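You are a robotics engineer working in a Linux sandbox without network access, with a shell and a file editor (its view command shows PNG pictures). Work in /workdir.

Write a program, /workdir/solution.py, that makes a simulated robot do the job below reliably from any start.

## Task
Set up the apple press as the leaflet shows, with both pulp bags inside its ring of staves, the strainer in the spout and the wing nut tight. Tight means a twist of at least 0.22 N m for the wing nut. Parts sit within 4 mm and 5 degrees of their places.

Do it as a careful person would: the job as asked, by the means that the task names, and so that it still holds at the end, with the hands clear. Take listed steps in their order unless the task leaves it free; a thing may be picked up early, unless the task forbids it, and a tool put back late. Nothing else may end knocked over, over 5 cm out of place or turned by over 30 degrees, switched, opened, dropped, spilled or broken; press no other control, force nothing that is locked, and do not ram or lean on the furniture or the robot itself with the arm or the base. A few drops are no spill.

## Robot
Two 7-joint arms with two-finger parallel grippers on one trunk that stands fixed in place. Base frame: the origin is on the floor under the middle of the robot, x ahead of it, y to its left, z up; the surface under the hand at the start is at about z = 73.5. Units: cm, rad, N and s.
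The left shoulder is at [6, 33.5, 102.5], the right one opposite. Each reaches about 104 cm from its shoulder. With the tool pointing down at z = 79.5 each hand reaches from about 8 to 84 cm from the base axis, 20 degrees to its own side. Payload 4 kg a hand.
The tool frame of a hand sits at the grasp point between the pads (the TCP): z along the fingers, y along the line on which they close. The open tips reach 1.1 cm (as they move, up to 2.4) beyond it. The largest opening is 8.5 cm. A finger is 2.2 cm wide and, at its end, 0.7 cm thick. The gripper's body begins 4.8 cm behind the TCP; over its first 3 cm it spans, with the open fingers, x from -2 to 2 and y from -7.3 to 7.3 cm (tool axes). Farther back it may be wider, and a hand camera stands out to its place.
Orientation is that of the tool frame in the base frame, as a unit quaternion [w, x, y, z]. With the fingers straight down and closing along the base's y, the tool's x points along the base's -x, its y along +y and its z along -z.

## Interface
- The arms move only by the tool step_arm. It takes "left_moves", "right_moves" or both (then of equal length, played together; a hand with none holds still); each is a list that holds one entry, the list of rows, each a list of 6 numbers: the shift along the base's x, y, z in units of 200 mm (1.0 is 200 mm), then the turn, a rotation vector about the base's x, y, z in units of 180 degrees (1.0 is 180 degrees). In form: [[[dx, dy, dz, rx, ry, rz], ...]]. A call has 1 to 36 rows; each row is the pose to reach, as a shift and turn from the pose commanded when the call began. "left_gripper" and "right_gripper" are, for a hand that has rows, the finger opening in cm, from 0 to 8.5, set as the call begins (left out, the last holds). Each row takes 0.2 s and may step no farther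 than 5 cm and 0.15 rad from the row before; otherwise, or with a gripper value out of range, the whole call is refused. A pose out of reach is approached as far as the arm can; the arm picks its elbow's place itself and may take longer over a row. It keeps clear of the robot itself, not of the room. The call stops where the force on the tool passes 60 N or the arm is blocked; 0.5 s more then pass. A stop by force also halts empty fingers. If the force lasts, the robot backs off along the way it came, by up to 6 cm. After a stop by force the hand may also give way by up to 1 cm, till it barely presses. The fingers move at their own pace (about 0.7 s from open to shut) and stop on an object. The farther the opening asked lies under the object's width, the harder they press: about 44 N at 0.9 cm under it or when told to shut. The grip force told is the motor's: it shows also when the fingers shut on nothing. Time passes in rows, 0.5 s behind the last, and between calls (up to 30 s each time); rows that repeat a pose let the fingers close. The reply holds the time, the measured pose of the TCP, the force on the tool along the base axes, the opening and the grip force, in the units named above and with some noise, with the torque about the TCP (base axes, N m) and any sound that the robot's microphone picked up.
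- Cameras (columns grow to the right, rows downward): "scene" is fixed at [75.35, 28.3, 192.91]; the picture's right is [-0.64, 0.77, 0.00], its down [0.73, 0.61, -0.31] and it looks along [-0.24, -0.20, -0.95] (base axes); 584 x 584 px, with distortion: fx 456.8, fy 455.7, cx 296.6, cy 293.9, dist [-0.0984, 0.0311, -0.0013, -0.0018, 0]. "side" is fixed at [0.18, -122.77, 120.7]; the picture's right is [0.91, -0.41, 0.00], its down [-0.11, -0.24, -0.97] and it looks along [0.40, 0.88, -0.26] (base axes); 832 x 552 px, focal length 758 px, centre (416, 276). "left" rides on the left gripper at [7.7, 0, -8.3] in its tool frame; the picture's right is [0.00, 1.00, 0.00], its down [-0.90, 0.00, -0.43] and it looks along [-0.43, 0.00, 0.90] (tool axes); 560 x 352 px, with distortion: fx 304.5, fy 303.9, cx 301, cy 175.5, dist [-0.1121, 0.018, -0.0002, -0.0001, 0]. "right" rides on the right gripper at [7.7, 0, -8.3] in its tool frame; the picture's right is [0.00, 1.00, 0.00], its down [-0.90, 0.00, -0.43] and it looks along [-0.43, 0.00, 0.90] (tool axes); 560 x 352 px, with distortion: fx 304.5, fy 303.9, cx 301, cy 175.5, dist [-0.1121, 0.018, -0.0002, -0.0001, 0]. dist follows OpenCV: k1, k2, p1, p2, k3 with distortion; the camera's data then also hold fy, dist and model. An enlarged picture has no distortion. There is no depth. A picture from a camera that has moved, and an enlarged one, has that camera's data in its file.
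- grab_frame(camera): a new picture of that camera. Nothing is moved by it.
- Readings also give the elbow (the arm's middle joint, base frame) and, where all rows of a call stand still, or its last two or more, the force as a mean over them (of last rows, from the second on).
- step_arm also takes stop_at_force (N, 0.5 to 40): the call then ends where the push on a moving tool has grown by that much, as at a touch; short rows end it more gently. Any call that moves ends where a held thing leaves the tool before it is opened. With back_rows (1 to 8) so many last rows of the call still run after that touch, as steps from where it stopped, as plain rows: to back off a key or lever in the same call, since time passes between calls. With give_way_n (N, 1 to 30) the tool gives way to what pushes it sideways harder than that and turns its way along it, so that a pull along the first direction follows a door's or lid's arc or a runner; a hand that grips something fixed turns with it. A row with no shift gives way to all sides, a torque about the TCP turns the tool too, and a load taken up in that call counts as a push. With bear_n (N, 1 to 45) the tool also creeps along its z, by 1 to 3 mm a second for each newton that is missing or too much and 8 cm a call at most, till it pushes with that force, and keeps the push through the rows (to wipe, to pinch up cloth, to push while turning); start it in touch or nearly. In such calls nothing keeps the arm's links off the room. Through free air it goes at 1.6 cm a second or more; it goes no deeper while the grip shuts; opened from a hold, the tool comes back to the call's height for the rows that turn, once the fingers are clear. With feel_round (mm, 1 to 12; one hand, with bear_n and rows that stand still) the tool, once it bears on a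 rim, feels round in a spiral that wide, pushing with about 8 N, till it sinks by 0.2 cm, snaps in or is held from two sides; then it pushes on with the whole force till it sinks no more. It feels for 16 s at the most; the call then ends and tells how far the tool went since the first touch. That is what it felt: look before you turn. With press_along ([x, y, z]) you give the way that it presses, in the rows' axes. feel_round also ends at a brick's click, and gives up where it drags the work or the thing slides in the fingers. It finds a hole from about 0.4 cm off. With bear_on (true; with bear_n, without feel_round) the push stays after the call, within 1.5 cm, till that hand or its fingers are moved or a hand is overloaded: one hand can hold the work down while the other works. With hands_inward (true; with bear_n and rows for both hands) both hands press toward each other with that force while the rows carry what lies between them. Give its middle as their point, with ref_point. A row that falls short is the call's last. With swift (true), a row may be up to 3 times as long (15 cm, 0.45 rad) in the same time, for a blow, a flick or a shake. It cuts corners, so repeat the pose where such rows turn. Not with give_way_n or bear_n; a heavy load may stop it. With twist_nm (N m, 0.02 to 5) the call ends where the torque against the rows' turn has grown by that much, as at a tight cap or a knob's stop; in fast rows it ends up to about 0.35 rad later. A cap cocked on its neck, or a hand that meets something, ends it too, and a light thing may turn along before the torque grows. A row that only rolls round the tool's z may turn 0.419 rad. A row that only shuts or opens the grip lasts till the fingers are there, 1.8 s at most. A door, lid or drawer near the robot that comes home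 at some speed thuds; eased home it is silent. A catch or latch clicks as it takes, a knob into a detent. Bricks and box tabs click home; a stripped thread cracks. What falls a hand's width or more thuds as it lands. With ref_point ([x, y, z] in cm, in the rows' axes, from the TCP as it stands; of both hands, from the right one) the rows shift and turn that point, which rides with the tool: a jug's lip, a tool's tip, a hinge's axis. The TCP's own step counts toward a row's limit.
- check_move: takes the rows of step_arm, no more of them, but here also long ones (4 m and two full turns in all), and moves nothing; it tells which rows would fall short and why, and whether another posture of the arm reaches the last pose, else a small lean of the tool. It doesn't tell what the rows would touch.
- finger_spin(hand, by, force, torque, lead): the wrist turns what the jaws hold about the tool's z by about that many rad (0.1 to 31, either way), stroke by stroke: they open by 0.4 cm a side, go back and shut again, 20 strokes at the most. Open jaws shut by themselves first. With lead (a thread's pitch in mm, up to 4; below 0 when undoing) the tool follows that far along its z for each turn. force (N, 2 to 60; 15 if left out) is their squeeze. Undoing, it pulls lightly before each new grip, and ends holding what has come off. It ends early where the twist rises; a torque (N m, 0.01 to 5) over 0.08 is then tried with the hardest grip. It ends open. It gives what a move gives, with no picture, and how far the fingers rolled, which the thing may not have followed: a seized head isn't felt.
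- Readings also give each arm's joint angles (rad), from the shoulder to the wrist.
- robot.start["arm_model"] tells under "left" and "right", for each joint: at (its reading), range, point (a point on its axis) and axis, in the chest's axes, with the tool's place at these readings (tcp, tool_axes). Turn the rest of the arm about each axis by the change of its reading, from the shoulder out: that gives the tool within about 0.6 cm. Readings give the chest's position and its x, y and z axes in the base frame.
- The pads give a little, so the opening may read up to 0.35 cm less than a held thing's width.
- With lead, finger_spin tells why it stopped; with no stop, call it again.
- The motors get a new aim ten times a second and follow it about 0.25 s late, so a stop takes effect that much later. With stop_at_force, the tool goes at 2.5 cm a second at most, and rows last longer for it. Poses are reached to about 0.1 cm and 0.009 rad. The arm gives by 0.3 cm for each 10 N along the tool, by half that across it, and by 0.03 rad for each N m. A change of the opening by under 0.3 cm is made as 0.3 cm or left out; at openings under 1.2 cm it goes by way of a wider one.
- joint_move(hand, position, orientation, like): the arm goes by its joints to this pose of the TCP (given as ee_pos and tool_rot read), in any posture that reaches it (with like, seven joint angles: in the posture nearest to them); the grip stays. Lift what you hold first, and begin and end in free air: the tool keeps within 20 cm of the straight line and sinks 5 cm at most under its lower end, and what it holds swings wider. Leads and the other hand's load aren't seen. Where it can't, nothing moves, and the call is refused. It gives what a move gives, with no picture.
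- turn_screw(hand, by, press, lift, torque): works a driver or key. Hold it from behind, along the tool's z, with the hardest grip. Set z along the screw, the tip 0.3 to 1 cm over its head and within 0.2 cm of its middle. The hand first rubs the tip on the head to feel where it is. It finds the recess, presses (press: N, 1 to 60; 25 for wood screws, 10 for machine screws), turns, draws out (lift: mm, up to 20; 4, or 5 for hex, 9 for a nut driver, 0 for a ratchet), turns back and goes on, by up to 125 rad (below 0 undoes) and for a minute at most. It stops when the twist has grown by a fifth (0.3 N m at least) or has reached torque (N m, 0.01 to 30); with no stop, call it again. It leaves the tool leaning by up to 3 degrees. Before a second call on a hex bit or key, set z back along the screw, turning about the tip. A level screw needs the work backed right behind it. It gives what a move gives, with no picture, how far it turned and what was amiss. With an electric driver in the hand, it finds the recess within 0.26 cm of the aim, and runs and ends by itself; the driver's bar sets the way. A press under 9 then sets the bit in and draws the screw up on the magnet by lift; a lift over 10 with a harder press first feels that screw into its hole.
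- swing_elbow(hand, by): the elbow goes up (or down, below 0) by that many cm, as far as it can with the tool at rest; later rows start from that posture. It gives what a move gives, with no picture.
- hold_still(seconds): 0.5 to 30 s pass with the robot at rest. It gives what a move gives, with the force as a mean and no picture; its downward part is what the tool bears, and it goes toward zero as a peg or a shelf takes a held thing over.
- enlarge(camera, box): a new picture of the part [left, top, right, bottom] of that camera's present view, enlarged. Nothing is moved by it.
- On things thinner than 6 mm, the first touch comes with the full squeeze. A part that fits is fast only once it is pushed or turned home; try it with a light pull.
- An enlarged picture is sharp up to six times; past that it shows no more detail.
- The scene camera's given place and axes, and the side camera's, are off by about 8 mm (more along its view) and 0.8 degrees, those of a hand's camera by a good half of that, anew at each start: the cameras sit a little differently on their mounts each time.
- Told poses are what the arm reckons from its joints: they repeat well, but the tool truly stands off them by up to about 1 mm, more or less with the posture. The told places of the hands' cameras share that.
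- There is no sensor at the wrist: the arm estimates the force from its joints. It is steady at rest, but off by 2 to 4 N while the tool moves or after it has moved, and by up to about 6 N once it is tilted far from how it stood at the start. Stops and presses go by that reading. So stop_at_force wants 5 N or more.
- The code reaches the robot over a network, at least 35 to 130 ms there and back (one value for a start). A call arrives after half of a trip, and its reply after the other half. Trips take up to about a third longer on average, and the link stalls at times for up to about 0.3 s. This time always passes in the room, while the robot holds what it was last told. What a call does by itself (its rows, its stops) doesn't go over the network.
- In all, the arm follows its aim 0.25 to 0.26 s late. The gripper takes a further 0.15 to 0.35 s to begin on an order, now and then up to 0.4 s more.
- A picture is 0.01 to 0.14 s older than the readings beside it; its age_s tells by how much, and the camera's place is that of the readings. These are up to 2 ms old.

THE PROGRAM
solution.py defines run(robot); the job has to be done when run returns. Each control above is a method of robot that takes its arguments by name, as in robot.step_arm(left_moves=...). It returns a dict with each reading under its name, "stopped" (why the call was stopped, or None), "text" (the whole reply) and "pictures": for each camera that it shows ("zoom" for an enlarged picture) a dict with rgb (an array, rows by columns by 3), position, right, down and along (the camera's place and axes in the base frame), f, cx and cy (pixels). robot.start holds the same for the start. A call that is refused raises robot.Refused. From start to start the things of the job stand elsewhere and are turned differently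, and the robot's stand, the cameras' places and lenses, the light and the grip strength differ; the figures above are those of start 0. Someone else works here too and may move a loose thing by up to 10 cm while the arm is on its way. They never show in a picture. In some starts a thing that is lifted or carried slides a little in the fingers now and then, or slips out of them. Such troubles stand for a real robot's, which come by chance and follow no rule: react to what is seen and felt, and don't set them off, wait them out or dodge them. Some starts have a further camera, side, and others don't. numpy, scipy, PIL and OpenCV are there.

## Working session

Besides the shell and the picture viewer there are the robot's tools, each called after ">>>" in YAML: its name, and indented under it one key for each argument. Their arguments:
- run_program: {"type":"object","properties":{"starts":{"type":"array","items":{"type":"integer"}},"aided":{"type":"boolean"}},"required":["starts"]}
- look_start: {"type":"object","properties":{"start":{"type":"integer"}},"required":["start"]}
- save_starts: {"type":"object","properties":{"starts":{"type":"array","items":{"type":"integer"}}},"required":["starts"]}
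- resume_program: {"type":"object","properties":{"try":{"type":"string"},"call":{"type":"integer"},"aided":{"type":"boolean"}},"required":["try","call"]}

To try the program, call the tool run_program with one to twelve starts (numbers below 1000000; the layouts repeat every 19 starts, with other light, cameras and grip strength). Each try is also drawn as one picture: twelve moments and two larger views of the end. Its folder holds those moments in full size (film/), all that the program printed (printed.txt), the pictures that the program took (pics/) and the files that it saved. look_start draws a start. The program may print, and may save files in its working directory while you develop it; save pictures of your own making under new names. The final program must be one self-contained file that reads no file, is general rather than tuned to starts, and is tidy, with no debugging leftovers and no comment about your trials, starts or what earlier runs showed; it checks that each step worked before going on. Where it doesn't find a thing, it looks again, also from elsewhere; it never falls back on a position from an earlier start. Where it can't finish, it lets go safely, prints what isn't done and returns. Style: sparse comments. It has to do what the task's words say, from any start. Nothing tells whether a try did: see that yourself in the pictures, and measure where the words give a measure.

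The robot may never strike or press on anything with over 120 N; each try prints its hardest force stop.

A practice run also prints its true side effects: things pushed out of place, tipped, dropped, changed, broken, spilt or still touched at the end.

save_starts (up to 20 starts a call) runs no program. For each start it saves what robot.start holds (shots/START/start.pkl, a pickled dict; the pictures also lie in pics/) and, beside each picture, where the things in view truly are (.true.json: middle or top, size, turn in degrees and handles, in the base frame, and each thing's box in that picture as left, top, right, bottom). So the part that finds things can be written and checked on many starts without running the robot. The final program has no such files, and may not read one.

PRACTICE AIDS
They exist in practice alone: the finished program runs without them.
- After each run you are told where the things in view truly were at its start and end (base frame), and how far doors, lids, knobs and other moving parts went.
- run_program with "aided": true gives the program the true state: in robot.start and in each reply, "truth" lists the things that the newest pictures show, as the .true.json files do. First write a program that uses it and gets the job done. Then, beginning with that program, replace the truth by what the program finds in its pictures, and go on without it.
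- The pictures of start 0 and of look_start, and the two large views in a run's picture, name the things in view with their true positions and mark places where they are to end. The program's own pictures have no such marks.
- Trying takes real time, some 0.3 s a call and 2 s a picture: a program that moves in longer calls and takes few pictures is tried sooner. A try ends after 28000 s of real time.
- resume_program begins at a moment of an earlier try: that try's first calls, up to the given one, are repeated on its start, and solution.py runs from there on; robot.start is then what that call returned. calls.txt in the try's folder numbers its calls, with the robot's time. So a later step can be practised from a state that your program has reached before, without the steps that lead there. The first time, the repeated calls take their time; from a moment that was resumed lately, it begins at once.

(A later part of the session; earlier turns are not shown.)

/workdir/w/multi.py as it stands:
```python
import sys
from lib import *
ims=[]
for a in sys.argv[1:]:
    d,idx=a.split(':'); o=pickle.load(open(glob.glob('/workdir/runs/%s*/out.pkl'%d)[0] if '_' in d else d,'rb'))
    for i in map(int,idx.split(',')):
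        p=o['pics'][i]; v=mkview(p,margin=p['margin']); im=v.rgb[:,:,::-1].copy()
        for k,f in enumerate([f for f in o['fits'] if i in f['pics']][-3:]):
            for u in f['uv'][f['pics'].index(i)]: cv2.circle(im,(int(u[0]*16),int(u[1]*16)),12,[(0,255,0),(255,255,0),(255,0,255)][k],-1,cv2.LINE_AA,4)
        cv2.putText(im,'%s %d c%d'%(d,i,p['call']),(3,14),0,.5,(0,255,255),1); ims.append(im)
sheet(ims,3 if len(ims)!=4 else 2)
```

View /workdir/w/a.png

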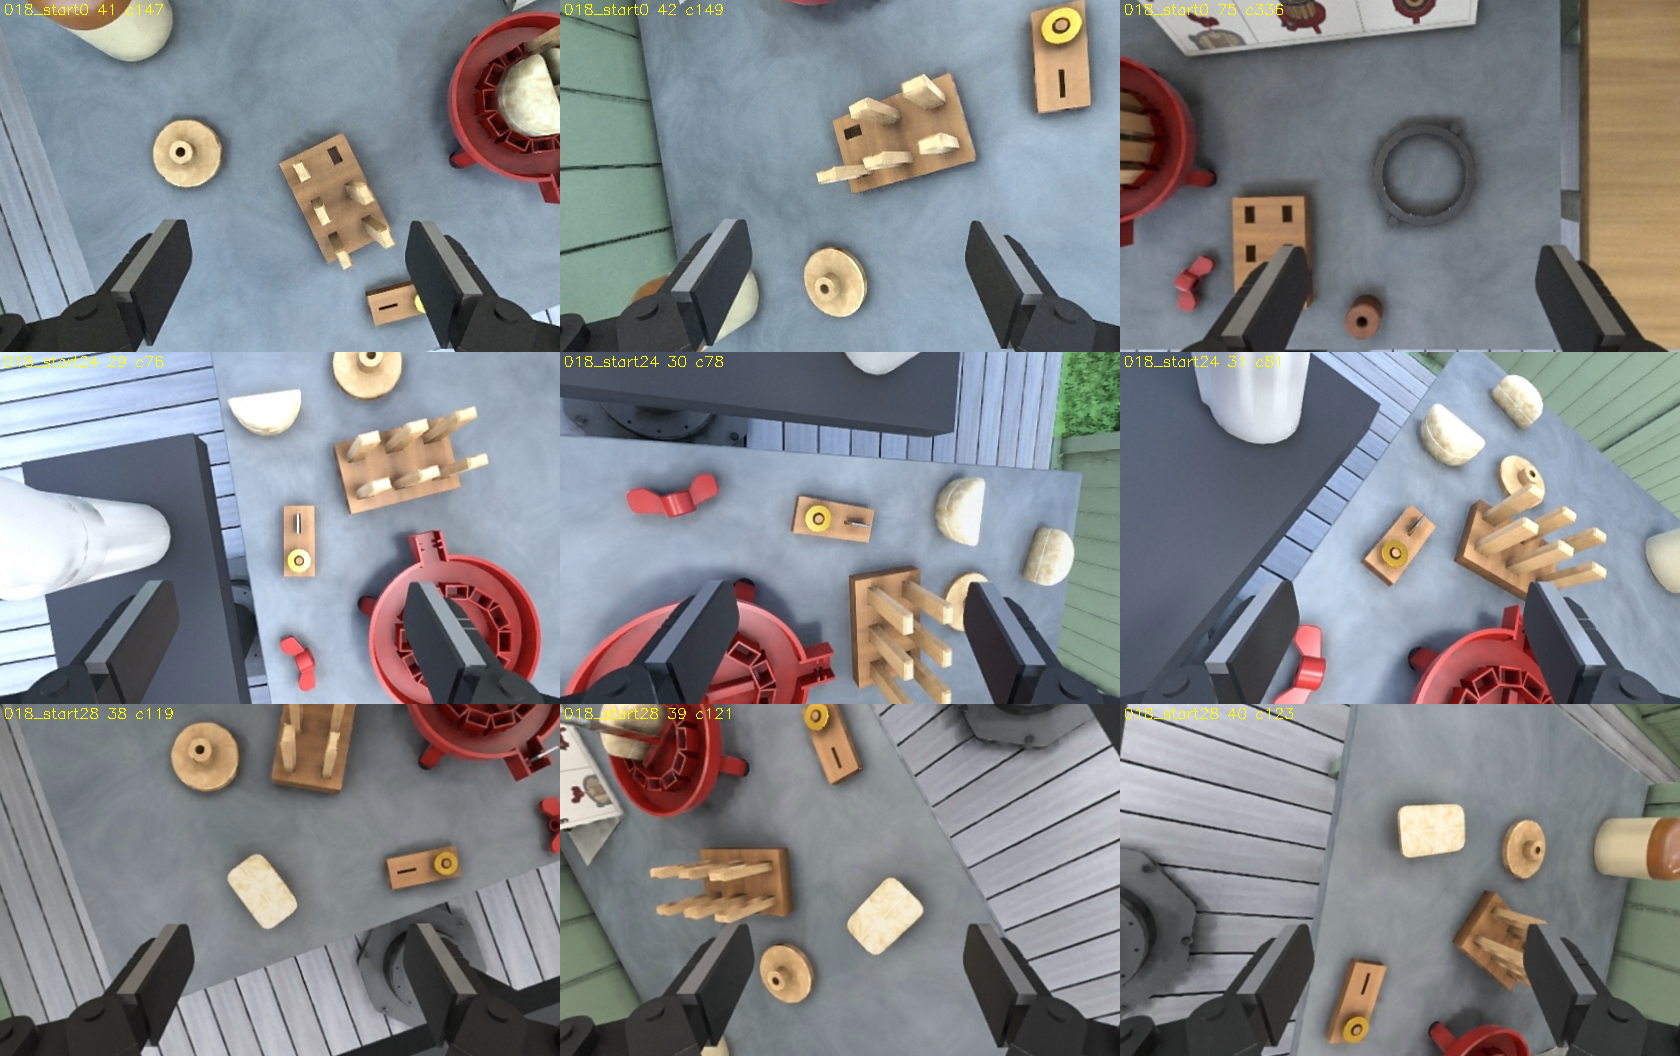

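```bash
cd /workdir/runs && for d in 018_*; do echo "== $d"; grep -E "fit strainer|ASTRAY|PLAN strainer|PLACED strainer" $d/log.txt | cut -c1-150 | head -12; done 2>/dev/null | head -120
```

```text
== 018_start0
[54] fit strainer pics [22] (34.55 27.74 73.90 y85.5 t0.0) moved [-0.03 -0.16  0.  ] [0.   0.   0.06] sup 0.69
[54] fit strainer pics [22] (34.33 22.56 73.90 y-117.4 t0.0) moved [ 0.16 -0.16  0.  ] [  0.     0.   -22.84] sup 0.16
[65] PLAN strainer right 0.3 (34.58 27.91 78.90 y85.4 t0.0) (43.76 2.16 83.50 y90.0 t0.0)
[70] fit strainer pics [28] (34.63 27.77 73.90 y-95.0 t0.0) moved [ 0.05 -0.14  0.  ] [ 0.    0.   -0.45] sup 0.57
[77] fit strainer pics [29] (43.78 1.85 82.32 y-90.0 t15.4) moved [0.   0.28 0.08] [4.42 0.   0.  ] sup 0.46
[77] fit strainer pics [29] (43.78 2.18 82.75 y-90.0 t2.0) moved [0.   0.02 0.26] [-2.16  0.    0.  ] sup 0.86
[80] PLACED strainer short -0.01 aside [-0.01 -0.03  0.  ]
[83] fit strainer pics [30] (43.79 2.18 78.50 y-89.1 t0.0) moved [0.02 0.02 0.  ] [0.   0.   0.91] sup 0.48
[144] ASTRAY the stave slipped out of the fingers (56.95 32.83 78.43 y-172.5 t0.3)
[333] ASTRAY the hoop slipped out of the fingers (50.73 -37.81 86.30 y-25.5 t0.1)
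== 018_start20
[56] fit strainer pics [23] (36.97 34.08 73.90 y102.5 t0.0) moved [ 0.04 -0.16  0.  ] [0.   0.   0.75] sup 0.58
[56] fit strainer pics [23] (37.86 28.96 73.90 y-57.4 t0.0) moved [-0.13 -0.19  0.  ] [ 0.    0.   20.79] sup 0.15
[65] PLAN strainer left 0.7 (36.93 34.24 78.90 y-78.2 t0.0) (44.78 8.06 83.50 y91.0 t0.0)
[70] fit strainer pics [28] (37.00 34.04 73.90 y102.7 t0.0) moved [ 0.07 -0.2   0.  ] [0.   0.   0.89] sup 0.67
[77] fit strainer pics [29] (44.75 7.17 81.02 y-89.0 t13.0) moved [-0.    0.03 -0.08] [ 0.09  0.   -0.  ] sup 0.37
[77] fit strainer pics [29] (44.74 7.85 82.27 y-89.0 t1.3) moved [ 0.   -0.21 -0.24] [-1.19 -0.02  0.  ] sup 0.86
[79] PLACED strainer short 1.83 aside [0.02 0.06 0.  ]
[81] fit strainer pics [30] (44.78 7.56 81.59 y-89.0 t4.4) moved [-0.    0.06  0.12] [-1.34 -0.02  0.01] sup 0.86
[81] fit strainer pics [30] (44.78 7.88 82.24 y-89.0 t3.0) moved [ 0.   -0.24 -0.27] [-2.96 -0.05  0.01] sup 0.80
[86] PLACED strainer short 0.14 aside [0.02 0.08 0.  ]
[89] fit strainer pics [31] (44.81 8.27 78.50 y-89.4 t0.0) moved [0.03 0.2  0.  ] [ 0.   0.  -0.4] sup 0.52
== 018_start21
[55] fit strainer pics [22] (41.08 28.30 73.90 y87.6 t0.0) moved [-0.03 -0.18  0.  ] [0.   0.   0.05] sup 0.63
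[55] fit strainer pics [22] (41.18 23.25 73.90 y-85.9 t0.0) moved [ 0.3  -0.03  0.  ] [0.   0.   6.52] sup 0.15
[67] PLAN strainer left 0.4 (41.11 28.47 78.90 y-92.5 t0.0) (42.35 6.10 83.50 y82.9 t0.0)
[72] fit strainer pics [28] (41.08 28.27 73.90 y87.1 t0.0) moved [-0.03 -0.21  0.  ] [ 0.    0.   -0.44] sup 0.44
[72] ASTRAY the strainer has been moved (41.11 28.47 73.90 y87.5 t0.0)
[78] fit strainer pics [30] (41.11 28.40 73.90 y88.0 t0.0) moved [ 0.  -0.1  0. ] [0.   0.   0.47] sup 0.74
[78] fit strainer pics [30] (41.19 23.27 73.90 y-83.1 t0.0) moved [ 0.31 -0.04  0.  ] [0.   0.   9.41] sup 0.20
[78] PLAN strainer left 0.1 (41.10 28.51 78.90 y-92.5 t0.0) (42.35 6.10 83.50 y82.9 t0.0)
[82] fit strainer pics [31] (41.09 28.28 73.90 y86.9 t0.0) moved [-0.01 -0.23  0.  ] [ 0.    0.   -0.59] sup 0.48
[89] fit strainer pics [32] (42.37 6.11 82.70 y-97.0 t13.3) moved [0.01 0.11 0.14] [-1.17  0.14 -0.  ] sup 0.46
[89] fit strainer pics [32] (42.38 6.14 82.55 y-97.0 t1.2) moved [0.   0.03 0.07] [-1.12  0.14 -0.  ] sup 0.80
[91] PLACED strainer short 2.05 aside [0.04 0.04 0.  ]
== 018_start22
[54] fit strainer pics [22] (42.96 35.83 73.90 y52.3 t0.0) moved [-0.1  -0.13  0.  ] [0.   0.   0.43] sup 0.73
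[54] fit strainer pics [22] (39.74 31.89 73.90 y-134.5 t0.0) moved [-0.11  0.02  0.  ] [ 0.    0.   -6.44] sup 0.07
[66] PLAN strainer left 0.3 (43.06 35.96 78.90 y-128.1 t0.0) (44.53 11.29 83.50 y86.1 t0.0)
[70] fit strainer pics [28] (42.95 35.80 73.90 y51.7 t0.0) moved [-0.11 -0.16  0.  ] [ 0.    0.   -0.16] sup 0.44
[70] ASTRAY the strainer has been moved (43.06 35.96 73.90 y51.9 t0.0)
[75] fit strainer pics [30] (42.98 35.85 73.90 y52.8 t0.0) moved [-0.09 -0.13  0.  ] [0.   0.   0.86] sup 0.57
[75] fit strainer pics [30] (40.08 31.66 73.90 y-126.4 t0.0) moved [ 0.22 -0.22  0.  ] [0.   0.   1.67] sup 0.16
[75] PLAN strainer left 0.0 (43.07 35.98 78.90 y-128.1 t0.0) (44.53 11.29 83.50 y86.1 t0.0)
[78] fit strainer pics [31] (42.92 35.78 73.90 y51.8 t0.0) moved [-0.15 -0.2   0.  ] [ 0.    0.   -0.09] sup 0.38
[78] ASTRAY the strainer has been moved (43.07 35.98 73.90 y51.9 t0.0)
[83] fit strainer pics [33] (42.95 35.82 73.90 y52.6 t0.0) moved [-0.09 -0.14  0.  ] [0.   0.   0.65] sup 0.67
[83] fit strainer pics [33] (40.02 31.62 73.90 y-133.8 t0.0) moved [ 0.18 -0.24  0.  ] [ 0.    0.   -5.76] sup 0.17
== 018_start23
[57] fit strainer pics [23] (42.64 34.49 73.90 y81.9 t0.0) moved [-0.01 -0.07  0.  ] [0.   0.   1.62] sup 0.71
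[57] fit strainer pics [23] (41.67 29.37 73.90 y-93.5 t0.0) moved [-0.1  -0.07  0.  ] [0.   0.   6.21] sup 0.10
[65] PLAN strainer left 0.1 (42.65 34.56 78.90 y-99.7 t0.0) (39.19 12.67 83.50 y89.1 t0.0)
[70] fit strainer pics [28] (42.68 34.46 73.90 y80.4 t0.0) moved [ 0.04 -0.11  0.  ] [0.   0.   0.12] sup 0.29
[70] ASTRAY the strainer has been moved (42.65 34.56 73.90 y80.3 t0.0)
[75] fit strainer pics [30] (42.62 34.42 73.90 y81.7 t0.0) moved [-0.03 -0.14  0.  ] [0.   0.   1.37] sup 0.71
[75] fit strainer pics [30] (41.69 29.36 73.90 y-101.8 t0.0) moved [-0.07 -0.07  0.  ] [ 0.    0.   -2.07] sup 0.05
[75] PLAN strainer left 0.1 (42.64 34.56 78.90 y-99.7 t0.0) (39.19 12.67 83.50 y89.1 t0.0)
[78] fit strainer pics [31] (42.65 34.44 73.90 y80.3 t0.0) moved [ 0.01 -0.13  0.  ] [ 0.    0.   -0.02] sup 0.29
[78] ASTRAY the strainer has been moved (42.64 34.56 73.90 y80.3 t0.0)
[83] fit strainer pics [33] (42.62 34.42 73.90 y81.1 t0.0) moved [-0.03 -0.15  0.  ] [0.   0.   0.75] sup 0.63
[83] fit strainer pics [33] (41.46 29.49 73.90 y-108.7 t0.0) moved [-0.32  0.05  0.  ] [ 0.    0.   -9.03] sup 0.16
== 018_start24
[56] fit strainer pics [23] (29.07 30.86 73.90 y79.4 t0.0) moved [ 0.   -0.07  0.  ] [ 0.    0.   -0.62] sup 0.83
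[56] fit strainer pics [23] (28.22 25.73 73.90 y-112.0 t0.0) moved [ 0.06 -0.07  0.  ] [  0.     0.   -11.92] sup 0.08
[64] PLAN strainer right 0.8 (29.02 30.62 78.87 y80.0 t10.0) (44.59 25.27 83.47 y4.2 t10.0)
[69] fit strainer pics [28] (29.18 30.89 73.90 y-99.7 t0.0) moved [ 0.11 -0.04  0.  ] [0.  0.  0.3] sup 0.67
[73] ASTRAY the strainer slipped out of the fingers (29.12 30.81 87.87 y-99.8 t0.1)
[103] ASTRAY the pulp bag has been moved (27.29 45.87 73.50 y-93.8 t0.0)
== 018_start25
[51] fit strainer pics [21] (36.54 29.62 73.90 y82.5 t0.0) moved [-0.03 -0.1   0.  ] [ 0.    0.   -0.33] sup 0.61
[51] fit strainer pics [21] (36.00 24.46 73.90 y-110.7 t0.0) moved [ 0.08 -0.1   0.  ] [  0.     0.   -13.54] sup 0.13
[64] PLAN strainer right 0.2 (36.57 29.72 78.90 y82.8 t0.0) (41.65 1.90 83.50 y96.7 t0.0)
[68] fit strainer pics [28] (36.57 29.55 73.90 y-98.0 t0.0) moved [-0.   -0.17  0.  ] [ 0.    0.   -0.79] sup 0.57
[75] fit strainer pics [29] (41.68 1.82 82.66 y-83.4 t1.8) moved [-0.03  0.28  0.65] [-1.88 -0.22 -0.  ] sup 0.86
[75] fit strainer pics [29] (41.67 1.88 82.80 y-83.4 t3.0) moved [-0.    0.04  0.34] [-3.1  -0.36 -0.  ] sup 0.86
[77] PLACED strainer short -0.01 aside [ 0.   -0.12  0.  ]
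[80] fit strainer pics [30] (41.70 1.84 78.50 y-82.5 t0.0) moved [ 0.04 -0.06  0.  ] [0.   0.   0.82] sup 0.48
[105] ASTRAY the pulp bag was missed (34.77 40.22 73.50 y25.5 t0.0)
[355] ASTRAY the hoop slipped out of the fingers (53.43 -43.03 78.10 y8.3 t0.2)
== 018_start26
[59] fit strainer pics [23] (49.86 21.16 73.90 y84.9 t0.0) moved [-0.02 -0.13  0.  ] [0.   0.   0.73] sup 0.58
[59] fit strainer pics [23] (49.24 16.05 73.90 y-100.0 t0.0) moved [-0.11 -0.06  0.  ] [ 0.    0.   -4.21] sup 0.04
[71] PLAN strainer right 0.2 (49.88 21.29 78.90 y84.2 t0.0) (56.70 3.81 83.50 y84.7 t0.0)
[76] fit strainer pics [28] (49.94 21.20 73.90 y-95.4 t0.0) moved [ 0.06 -0.08  0.  ] [0.   0.   0.45] sup 0.57
[83] fit strainer pics [29] (56.64 3.25 81.82 y-95.3 t16.5) moved [ 0.    0.02 -0.25] [ 3.44 -0.32 -0.  ] sup 0.37
[83] fit strainer pics [29] (56.69 3.78 82.58 y-95.3 t1.1) moved [-0.   -0.02  0.11] [-1.13  0.1   0.  ] sup 0.86
[85] PLACED strainer short -0.03 aside [ 0.03 -0.06  0.  ]
[88] fit strainer pics [30] (56.73 3.78 78.50 y-96.1 t0.0) moved [ 0.03 -0.03  0.  ] [ 0.    0.   -0.78] sup 0.57
== 018_start27
[55] fit strainer pics [23] (33.25 21.71 73.90 y84.2 t0.0) moved [-0.02 -0.07  0.  ] [0.   0.   0.07] sup 0.71
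[55] fit strainer pics [23] (33.03 16.51 73.90 y-98.2 t0.0) moved [ 0.29 -0.09  0.  ] [ 0.    0.   -2.35] sup 0.16
[63] PLAN strainer right 0.3 (33.27 21.77 78.90 y84.1 t0.0) (43.96 4.75 83.50 y85.7 t0.0)
[68] fit strainer pics [28] (33.33 21.65 73.90 y-95.7 t0.0) moved [ 0.06 -0.12  0.  ] [0.   0.   0.19] sup 0.76
[75] fit strainer pics [29] (43.88 4.04 81.57 y-94.4 t15.3) moved [ 0.01  0.12 -0.1 ] [ 4.63 -0.36 -0.01] sup 0.37
[75] fit strainer pics [29] (43.93 4.59 82.38 y-94.5 t1.8) moved [-0.01 -0.19 -0.13] [-1.87  0.15  0.  ] sup 0.86
[77] PLACED strainer short 0.00 aside [ 0.04 -0.08  0.  ]
[80] fit strainer pics [30] (43.95 4.69 78.50 y-94.4 t0.0) moved [-0.01 -0.06  0.  ] [ 0.   0.  -0.2] sup 0.48
== 018_start28
[55] fit strainer pics [23] (41.84 16.36 73.90 y81.7 t0.0) moved [-0.03 -0.16  0.  ] [ 0.    0.   -0.34] sup 0.71
[55] fit strainer pics [23] (40.84 11.36 73.90 y-94.8 t0.0) moved [-0.31 -0.    0.  ] [0.   0.   3.14] sup 0.17
[65] PLAN strainer right 0.0 (41.86 16.52 78.90 y82.1 t0.0) (50.36 -1.80 83.50 y97.3 t0.0)
[69] fit strainer pics [28] (41.92 16.46 73.90 y-105.2 t0.0) moved [ 0.05 -0.05  0.  ] [ 0.   0.  -7.3] sup 0.21
[69] ASTRAY the strainer has been moved (41.86 16.52 73.90 y-97.9 t0.0)
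[74] fit strainer pics [30] (42.07 16.39 73.90 y-98.8 t0.0) moved [-0.01 -0.14  0.  ] [ 0.    0.   -0.15] sup 0.70
[74] fit strainer pics [30] (41.13 11.37 73.90 y69.5 t0.0) moved [-0.16 -0.01  0.  ] [  0.     0.   -11.84] sup 0.11
[74] PLAN strainer right 0.0 (42.07 16.53 78.90 y81.4 t0.0) (50.36 -1.80 83.50 y97.3 t0.0)
[77] fit strainer pics [31] (42.09 16.45 73.90 y-98.8 t0.0) moved [ 0.02 -0.08  0.  ] [ 0.    0.   -0.16] sup 0.57
[84] fit strainer pics [32] (50.44 -2.86 80.92 y-82.6 t12.5) moved [ 0.03 -0.23 -0.52] [ 1.44  0.19 -0.  ] sup 0.37
[84] fit strainer pics [32] (50.38 -2.37 81.73 y-82.6 t1.8) moved [ 0.07 -0.56 -0.82] [-1.91 -0.25  0.  ] sup 0.80
[86] PLACED strainer short -0.03 aside [-0.02 -0.1   0.  ]
== 018_start29
[55] fit strainer pics [23] (35.76 35.47 73.90 y93.8 t0.0) moved [-0.   -0.06  0.  ] [ 0.    0.   -0.78] sup 0.82
[55] fit strainer pics [23] (35.84 30.28 73.90 y-88.2 t0.0) moved [-0.34 -0.07  0.  ] [ 0.   0.  -2.7] sup 0.17
[64] PLAN strainer left 0.9 (35.77 35.53 78.90 y-85.5 t0.0) (40.19 10.98 83.50 y84.2 t0.0)
[69] fit strainer pics [28] (35.64 35.37 73.90 y94.8 t0.0) moved [-0.13 -0.16  0.  ] [0.  0.  0.3] sup 0.67
[76] fit strainer pics [29] (40.04 9.80 80.57 y-95.8 t8.0) moved [-0.01 -0.14 -0.5 ] [ 2.1  -0.21 -0.  ] sup 0.80
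[76] fit strainer pics [29] (40.12 10.54 81.91 y-95.8 t0.4) moved [-0.04 -0.43 -0.59] [-0.28  0.03  0.  ] sup 0.41
[78] PLACED strainer short -0.26 aside [ 0. -0.  0.]
[81] fit strainer pics [30] (40.43 11.33 78.50 y-102.3 t0.0) moved [0.24 0.34 0.  ] [ 0.    0.   -6.45] sup 0.29
```

```bash
cd /workdir/w && python multi.py 018_start23:28 018_start28:28,32 018_start29:29,30 018_start30:28,29 018_start20:29 018_start21:32
```

```text
(no output)
```

View /workdir/w/a.png

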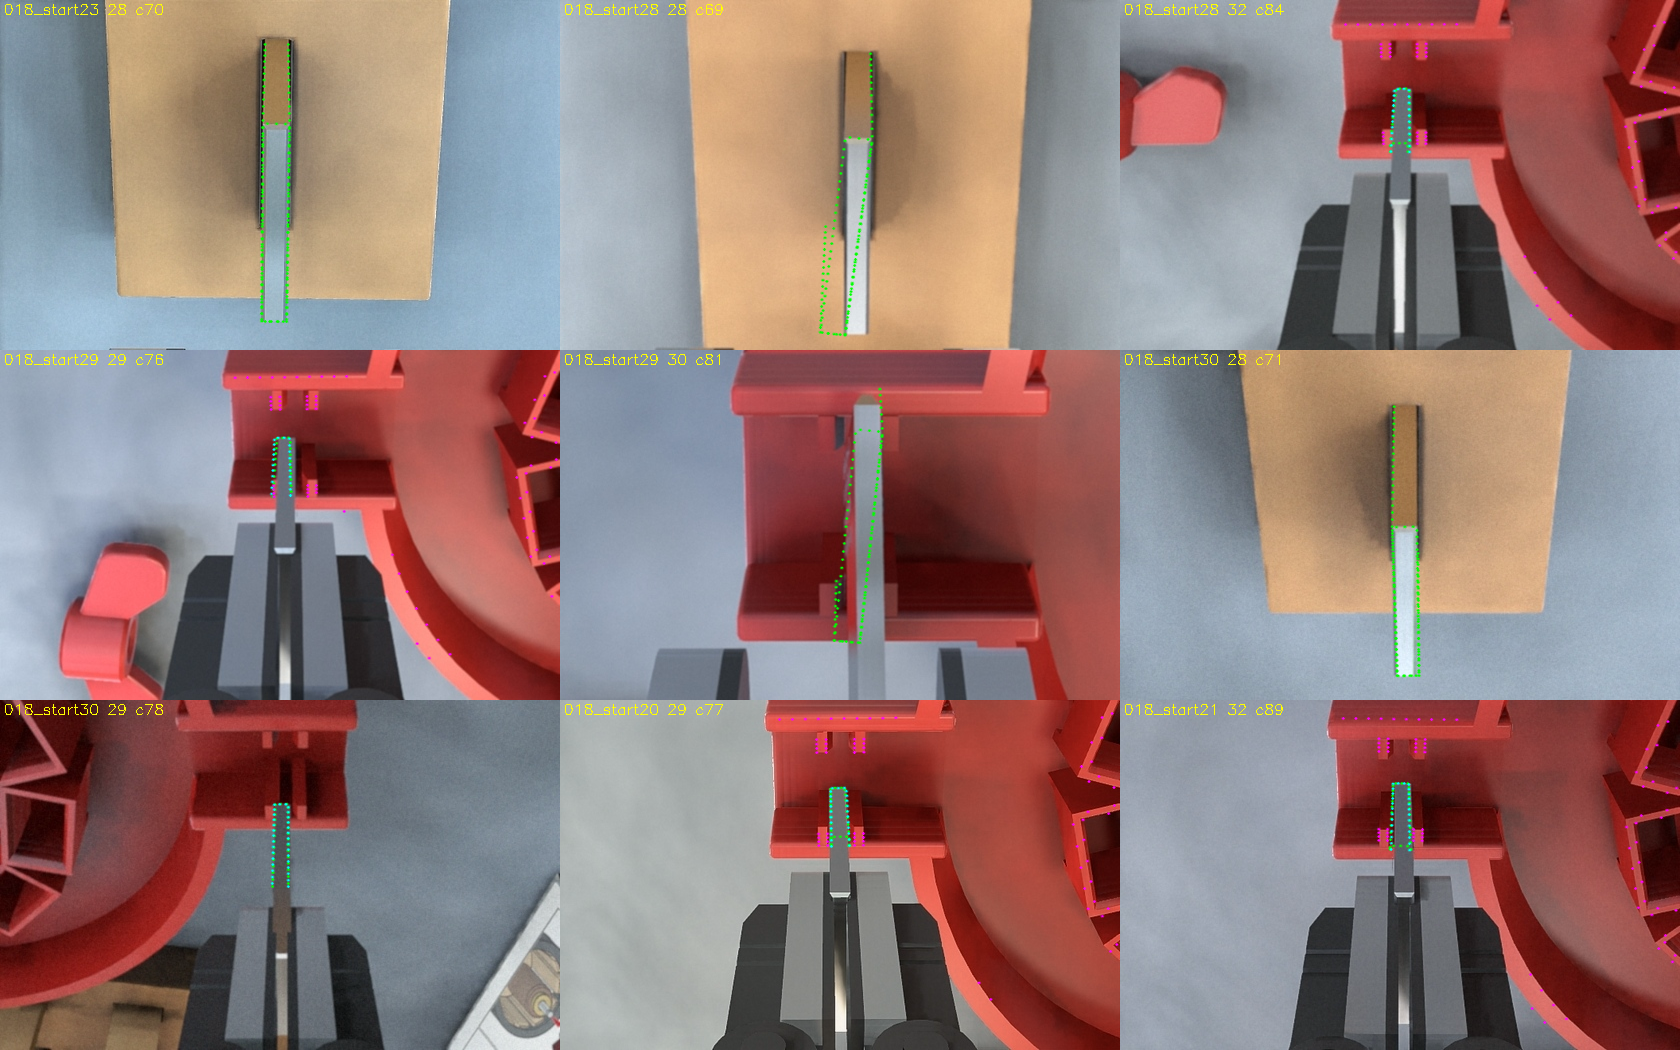

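```bash
cd /workdir/w && grep -A22 "PLAN washer" ../runs/018_start23/log.txt | cut -c1-170 | tail -16; grep -h "PLACED washer\|PLACED wing\|PLACED block\|PLACED plate\|PLACED hoop" ../runs/018_*/log.txt | awk '{printf "%s %s | ", $3, ($3=="wing"?$6:$5)}'; echo; grep -B7 "bag was missed" ../runs/018_start25/log.txt | cut -c1-170; python multi.py 018_start23:89,90,91 018_start25:34,35,36 018_start28:41,42,43
```

```text
[403]   step l 2 {'left_gripper': 1.7} t942 [41.83 29.59 78.13] g 3.19 F [-1.4  2.7  1.9] M [-0.29 -0.15  0.18]  
[404]   step l 6  t944 [41.78 29.62 83.17] g 3.19 F [-1.2  1.1 -2.4] M [-0.17 -0.2  -0.06]  
[405]   step l 9  t947 [ 41.76  29.6  101.2 ] g 3.19 F [-0.2  1.5 -1.5] M [-0.2  -0.09  0.02]  
[406]   join l   t953 [ 51.16  12.47 101.2 ] g 3.19 F [-0.8  2.4 -0.8] M [-0.24 -0.01  0.  ]  
[407]   step l 3  t954 [51.15 12.49 96.88] g 3.19 F [-1.3  2.9  0.1] M [-0.42 -0.27  0.05]  
[408] fit washer pics [89] (50.97 12.49 94.54 y179.0 t0.2) moved [-0.02  0.   -0.01] [-0.01 -0.4   0.  ] sup 0.95
[408] fit washer pics [89] (50.97 12.49 94.54 y179.0 t0.2) moved [-0.17  0.   -0.16] [-0.01 -0.4   0.  ] sup 0.95
[408] HOLD washer pic 89 [0.97 0.95 0.95] (x-0.17 z0.16 p0.4) (x-0.17 z0.16 p0.4) 
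[408] fit pan pics [89] (51.19 12.47 73.50 y179.1 t0.0) moved [0. 0. 0.] [0. 0. 0.] sup -0.00
[409]   step l 3 {'stop_at_force': 9} t956 [51.17 12.5  95.91] g 3.19 F [1.3 0.6 1.1] M [-0.18  0.1   0.15]  
[410]   step l 3 {'stop_at_force': 10} t957 [51.18 12.46 95.27] g 3.19 F [-0.8  1.5 -0.7] M [-0.22 -0.15 -0.04] stopped in row 2 (left hand): the force on the tool change
[410] PLACED washer short 1.34 aside [0. 0. 0.]
[411]   step l 3  t958 [51.16 12.41 96.91] g 3.19 F [-0.4  2.5 -2. ] M [-0.34 -0.09  0.07]  
[412] fit washer pics [90] (51.03 12.41 94.64 y179.0 t2.3) moved [-0.1   0.   -0.09] [ 0.    0.07 -0.  ] sup 0.95
[412] fit washer pics [90] (51.04 12.41 94.64 y179.0 t2.3) moved [-0.12  0.   -0.09] [ 0.04  2.03 -0.  ] sup 0.95
[412] HOLD washer pic 90 [0.93 0.95 0.95] (x-0.12 z0.09 p-2.0) (x-0.12 z0.09 p-2.1) ADOPTED
hoop 0.06 | plate 0.28 | block -0.04 | washer 1.18 | washer -0.11 | hoop 0.03 | plate -0.01 | block 0.00 | washer -0.20 | wing 0.08 | hoop 0.12 | plate -0.04 | block 0.01 | washer 1.30 | washer 1.39 | washer 1.41 | washer -0.16 | wing 0.08 | hoop 0.03 | plate -0.03 | block 0.02 | washer -0.17 | wing 0.13 | hoop 0.03 | plate -0.02 | block -0.00 | washer 1.34 | washer 1.10 | washer 1.59 | washer 0.78 | washer 0.76 | washer 1.43 | hoop 0.07 | plate -0.04 | block 0.00 | washer -0.12 | wing 0.11 | hoop 0.01 | plate 0.02 | block -0.03 | washer -0.05 | wing 0.06 | hoop 0.03 | plate -0.03 | block 0.00 | washer -0.16 | wing 0.03 | hoop 0.06 | plate -0.01 | block -0.02 | washer -0.08 | 
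[99]   step r 5  t233 [51.21  0.25 98.76] g 4.28 F [-1.1  0.9 -0.3] M [-0.13 -0.13 -0.12]  
[100]   join r   t240 [ 30.01 -53.95 109.94] g 4.28 F [-0.3  0.5  0.3] M [0.17 0.05 0.06]  
[101]   join l   t244 [35.8  37.91 87.9 ] g 5.65 F [0.9 0.3 0.3] M [-0.05  0.14  0.26]  
[102]   step l 3  t245 [35.81 37.96 84.88] g 5.65 F [ 0.3 -1.5  0.8] M [0.2  0.03 0.21]  
[103] fit pulp bag pics [34] (34.77 40.22 73.50 y25.5 t0.0) moved [ 0.06 -0.03  0.  ] [ 0.    0.   -0.12] sup 0.92
[104]   step l 4 {'stop_at_force': 9} t247 [35.93 37.86 80.86] g 5.65 F [ 1.9 -0.1  1.3] M [-0.11  0.24  0.2 ] stopped in row 3 (left hand): the force on the tool changed
[105]   step l 4  t249 [35.92 37.84 85.92] g 5.65 F [ 1.8 -0.2  0.3] M [-0.03  0.17  0.06]  
[105] ASTRAY the pulp bag was missed (34.77 40.22 73.50 y25.5 t0.0)
```

View /workdir/w/a.png

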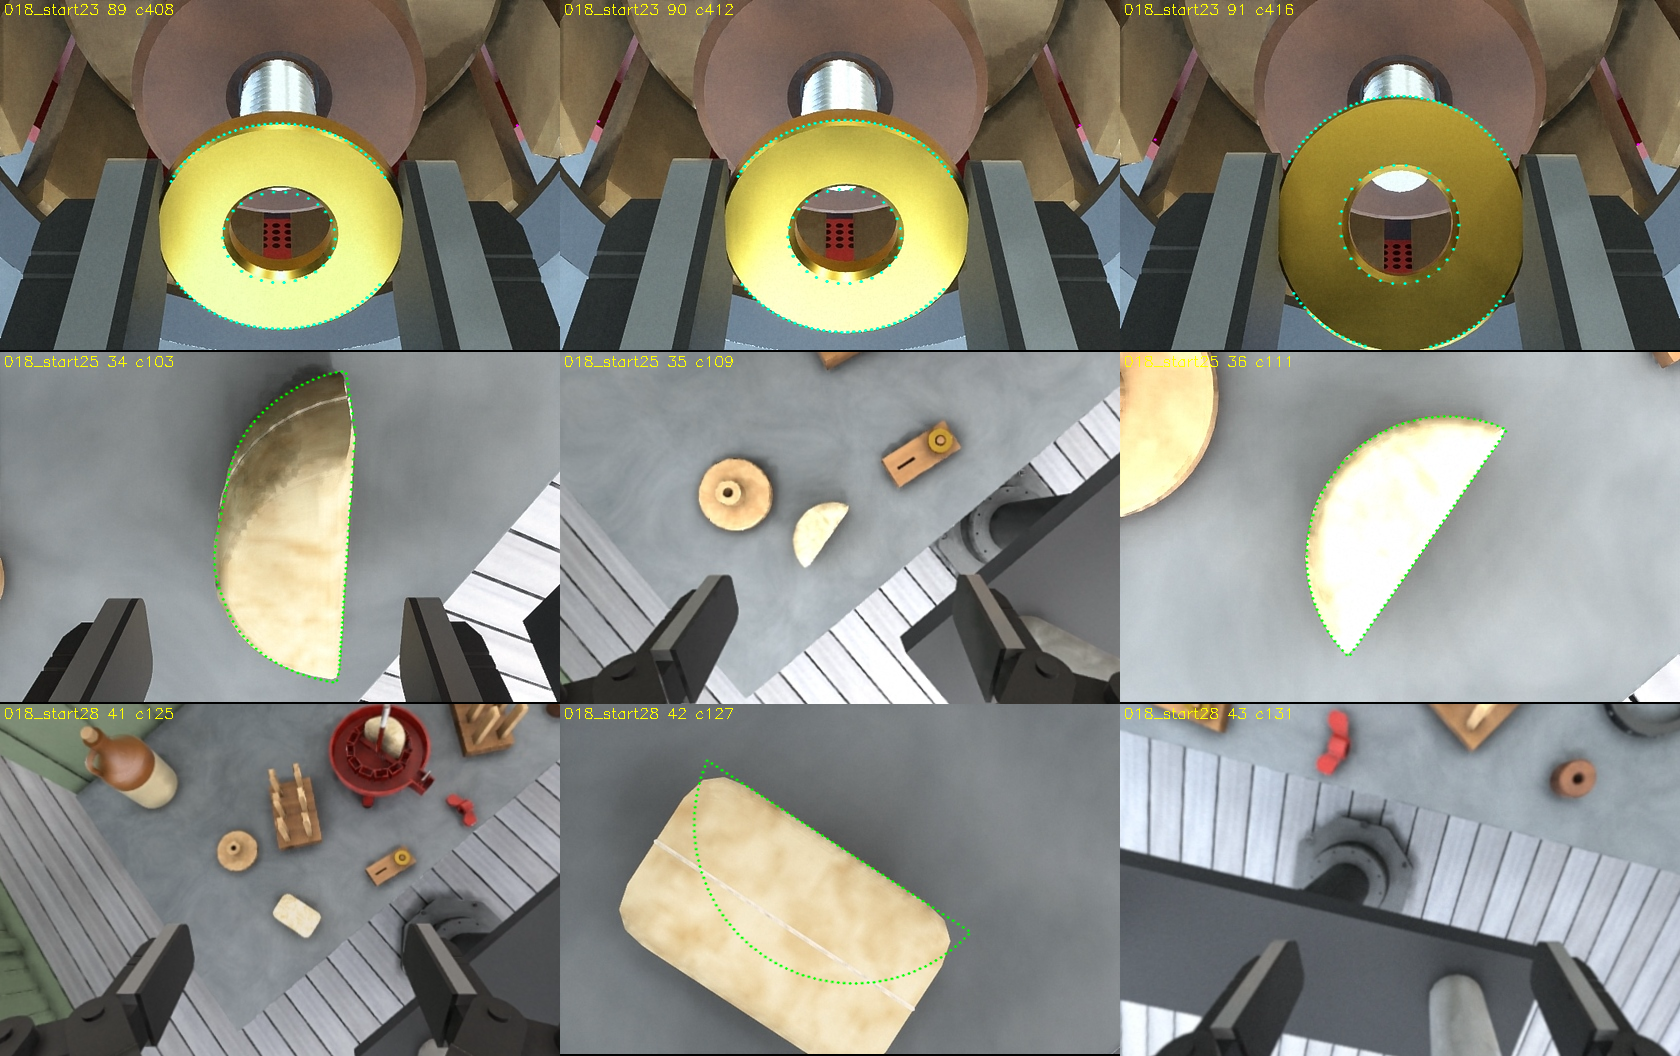

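```bash
cd /workdir/runs && grep -A14 "bag was missed" 018_start25/log.txt | grep -E "fit|search|PLAN" | cut -c1-150;  echo; grep -B1 -A14 "bag has been moved" 018_start24/log.txt | grep -E "fit|search|PLAN|ASTRAY" | cut -c1-150; echo;  grep -B1 -A14 "block has been moved" 018_start21/log.txt | grep -E "fit|search|PLAN|ASTRAY" | cut -c1-150; echo; for s in 21 23 25; do grep -E "PLAN pulp|PLACED pulp|fit pulp|HOLD pulp" 018_start$s/log.txt | tail -14| cut -c1-140; grep "fit pan" 018_start$s/log.txt | sed -n 2p | cut -c1-100; done
```

```text
[109] search pulp bag [35] [('0.94', '(37.58 44.37 73.50 y14.0 t0.0)'), ('0.14', '(45.64 45.41 73.50 y-94.2 t0.0)')]
[111] fit pulp bag pics [36] (37.54 44.50 73.50 y15.3 t0.0) moved [-0.04  0.13  0.  ] [0.   0.   1.29] sup 0.98
[111] PLAN pulp bag left 2.5 (36.85 47.00 79.88 y-74.7 t12.0) (50.67 5.78 84.88 y6.7 t12.0)
[115] fit pulp bag pics [37] (37.57 44.48 73.50 y15.1 t0.0) moved [ 0.04 -0.02  0.  ] [ 0.    0.   -0.14] sup 0.96

[103] fit pulp bag pics [35] (27.01 45.98 73.50 y-92.2 t0.0) moved [-0.29  0.11  0.  ] [0.   0.   1.56] sup 0.01
[103] ASTRAY the pulp bag has been moved (27.29 45.87 73.50 y-93.8 t0.0)
[107] search pulp bag [36] [('1.00', '(27.91 53.45 73.50 y-63.8 t0.0)'), ('0.42', '(28.29 44.15 73.50 y88.5 t0.0)')]
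[109] fit pulp bag pics [37] (27.74 53.40 73.50 y-65.5 t0.0) moved [-0.18 -0.05  0.  ] [ 0.    0.   -1.73] sup 0.97
[109] PLAN pulp bag left 2.3 (30.10 54.48 79.88 y24.5 t12.0) (43.17 10.53 84.88 y-85.8 t12.0)
[113] fit pulp bag pics [38] (27.79 53.43 73.50 y-64.9 t0.0) moved [0.06 0.03 0.  ] [0.   0.   0.59] sup 0.96

[392] fit block pics [86] (37.78 -31.55 73.50 y-30.0 t0.0) moved [0. 0. 0.] [0. 0. 0.] sup -0.00
[392] ASTRAY the block has been moved (37.78 -31.55 73.50 y-30.0 t0.0)
[396] search block [87] [('1.00', '(45.15 -34.43 73.50 y0.0 t0.0)')]
[398] fit block pics [88] (44.95 -34.45 73.50 y0.0 t0.0) moved [-0.2  -0.02  0.  ] [0. 0. 0.] sup 0.99
[398] PLAN block right 0.3 (44.95 -34.45 77.13 y-75.0 t0.0) (54.26 4.62 91.53 y-7.1 t0.0)
[403] fit block pics [89] (44.82 -34.50 73.50 y105.0 t0.0) moved [-0.13 -0.05  0.  ] [0. 0. 0.] sup 0.93

[115] HOLD pulp bag pic 37 [0.74 0.88 0.86] (x-0.56 z-0.55 p-10.3) (x-0.57 z-0.58 p-10.5) 
[120] PLACED pulp bag short 0.03 aside [0.03 0.13 0.  ]
[123] fit pulp bag pics [38] (53.95 1.91 78.50 y-95.5 t0.0) moved [0.03 0.06 0.  ] [0.   0.   1.54] sup 0.85
[123] PLAN pulp bag left 2.8 (33.24 37.24 79.82 y-149.1 t20.0) (51.85 7.74 84.82 y-7.1 t20.0)
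[128] fit pulp bag pics [39] (30.91 35.78 73.50 y-59.1 t0.0) moved [ 0.06 -0.03  0.  ] [ 0.    0.   -0.03] sup 0.93
[135] fit pulp bag pics [40] (55.99 7.21 95.25 y82.8 t23.4) moved [ 0.23 -0.03 -0.08] [-0.8  -6.38 -0.02] sup 0.47
[135] fit pulp bag pics [40] (54.49 7.40 94.46 y82.8 t0.3) moved [-0.06  0.01 -0.05] [-0.04 -0.32 -0.  ] sup 0.62
[135] HOLD pulp bag pic 40 [0.6  0.62 0.47] (x-0.07 z0.02 p0.3) (x1.62 z-0.20 p23.4) 
[137] PLACED pulp bag short 1.04 aside [0.13 0.09 0.  ]
[139] fit pulp bag pics [41] (55.21 7.42 94.54 y82.9 t5.3) moved [ 0.08 -0.01 -0.01] [-0.13 -1.05  0.  ] sup 0.64
[139] fit pulp bag pics [41] (55.16 7.43 94.52 y82.9 t4.6) moved [ 0.42 -0.05 -0.  ] [-0.54 -4.33  0.01] sup 0.61
[139] HOLD pulp bag pic 41 [0.54 0.61 0.64] (x0.39 z0.15 p4.4) (x0.45 z0.15 p5.1) ADOPTED
[144] PLACED pulp bag short 0.96 aside [0.11 0.1  0.  ]
[147] fit pulp bag pics [42] (54.91 7.54 78.50 y79.9 t0.0) moved [0.3  0.14 0.  ] [ 0.    0.   -3.07] sup 0.72
[45] fit pan pics [14, 15, 16, 17, 18] (54.26 4.62 73.50 y172.9 t0.0) moved [-0.06 -0.06  0.  ] [ 0.
[99] PLAN pulp bag left 1.5 (42.67 61.71 79.82 y-51.9 t20.0) (48.36 9.72 84.82 y179.1 t20.0)
[104] fit pulp bag pics [37] (40.92 63.94 73.50 y38.2 t0.0) moved [-0.03  0.04  0.  ] [0.   0.   0.08] sup 0.87
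[111] fit pulp bag pics [38] (50.43 9.72 94.97 y-91.0 t5.6) moved [-0.65  0.01  0.47] [0.1  5.53 0.02] sup 0.60
[111] fit pulp bag pics [38] (50.43 9.72 94.97 y-91.0 t5.6) moved [-0.65  0.01  0.47] [0.1  5.53 0.02] sup 0.60
[111] HOLD pulp bag pic 38 [0.58 0.6  0.6 ] (x0.45 z-0.66 p5.5) (x0.45 z-0.66 p5.5) 
[115] PLACED pulp bag short 0.24 aside [0. 0. 0.]
[118] fit pulp bag pics [39] (51.18 9.49 78.50 y-86.2 t0.0) moved [ 0.04 -0.18  0.  ] [0.   0.   4.71] sup 0.97
[118] PLAN pulp bag left 1.5 (35.75 54.17 79.82 y-89.8 t20.0) (48.45 15.32 84.82 y-0.9 t20.0)
[123] fit pulp bag pics [40] (35.76 51.44 73.50 y0.7 t0.0) moved [0.01 0.05 0.  ] [0.   0.   0.55] sup 0.93
[130] fit pulp bag pics [41] (50.42 15.26 94.94 y88.8 t10.4) moved [-0.02  0.    0.09] [ 0.   0.2 -0. ] sup 0.69
[130] fit pulp bag pics [41] (50.45 15.26 94.91 y88.8 t10.0) moved [-0.68  0.02  0.47] [ 0.2   9.81 -0.02] sup 0.77
[130] HOLD pulp bag pic 41 [0.87 0.77 0.69] (x-0.48 z-0.67 p-9.8) (x-0.49 z-0.71 p-10.2) 
[134] PLACED pulp bag short 0.03 aside [-0.03  0.08  0.  ]
[137] fit pulp bag pics [42] (51.35 15.48 78.50 y85.6 t0.0) moved [0.11 0.21 0.  ] [ 0.    0.   -3.49] sup 0.94
[45] fit pan pics [14, 15, 16, 17, 18] (51.19 12.47 73.50 y179.1 t0.0) moved [ 0.03 -0.06  0.  ] [ 0
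[92] fit pulp bag pics [32] (53.63 0.47 94.62 y-83.5 t3.2) moved [-0.29 -0.03  0.21] [-0.35  3.1   0.  ] sup 0.72
[92] HOLD pulp bag pic 32 [0.7  0.72 0.62] (x0.20 z-0.29 p3.1) (x0.85 z-1.24 p10.3) 
[94] PLACED pulp bag short 0.01 aside [0.06 0.04 0.  ]
[97] fit pulp bag pics [33] (53.93 0.54 78.50 y-83.1 t0.0) moved [0.03 0.03 0.  ] [0.   0.   0.27] sup 0.96
[97] PLAN pulp bag left 3.6 (35.83 37.91 79.88 y-64.4 t12.0) (55.82 6.38 84.88 y6.7 t12.0)
[103] fit pulp bag pics [34] (34.77 40.22 73.50 y25.5 t0.0) moved [ 0.06 -0.03  0.  ] [ 0.    0.   -0.12] sup 0.92
[111] fit pulp bag pics [36] (37.54 44.50 73.50 y15.3 t0.0) moved [-0.04  0.13  0.  ] [0.   0.   1.29] sup 0.98
[111] PLAN pulp bag left 2.5 (36.85 47.00 79.88 y-74.7 t12.0) (50.67 5.78 84.88 y6.7 t12.0)
[115] fit pulp bag pics [37] (37.57 44.48 73.50 y15.1 t0.0) moved [ 0.04 -0.02  0.  ] [ 0.    0.   -0.14] sup 0.96
[122] fit pulp bag pics [38] (52.44 6.02 94.66 y96.6 t11.3) moved [-0.36 -0.04  0.19] [-0.59  5.1   0.02] sup 0.88
[122] fit pulp bag pics [38] (52.56 6.04 94.64 y96.6 t9.3) moved [-0.65 -0.08  0.13] [-1.06  9.13  0.04] sup 0.89
[122] HOLD pulp bag pic 38 [0.83 0.89 0.88] (x-0.61 z-0.26 p-9.2) (x-0.73 z-0.31 p-11.1) 
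[124] PLACED pulp bag short 0.03 aside [0.02 0.01 0.  ]
[127] fit pulp bag pics [39] (53.28 6.14 78.50 y96.6 t0.0) moved [0.04 0.06 0.  ] [ 0.    0.   -0.12] sup 0.93
[43] fit pan pics [14, 15, 16, 17, 18] (53.57 3.30 73.50 y-173.3 t0.0) moved [-0.04  0.01  0.  ] [ 0
```

```bash
cd /workdir/w && python multi.py 018_start23:38,39,41 018_start21:40,41,42 018_start25:32,38,39
```

```text
(no output)
```

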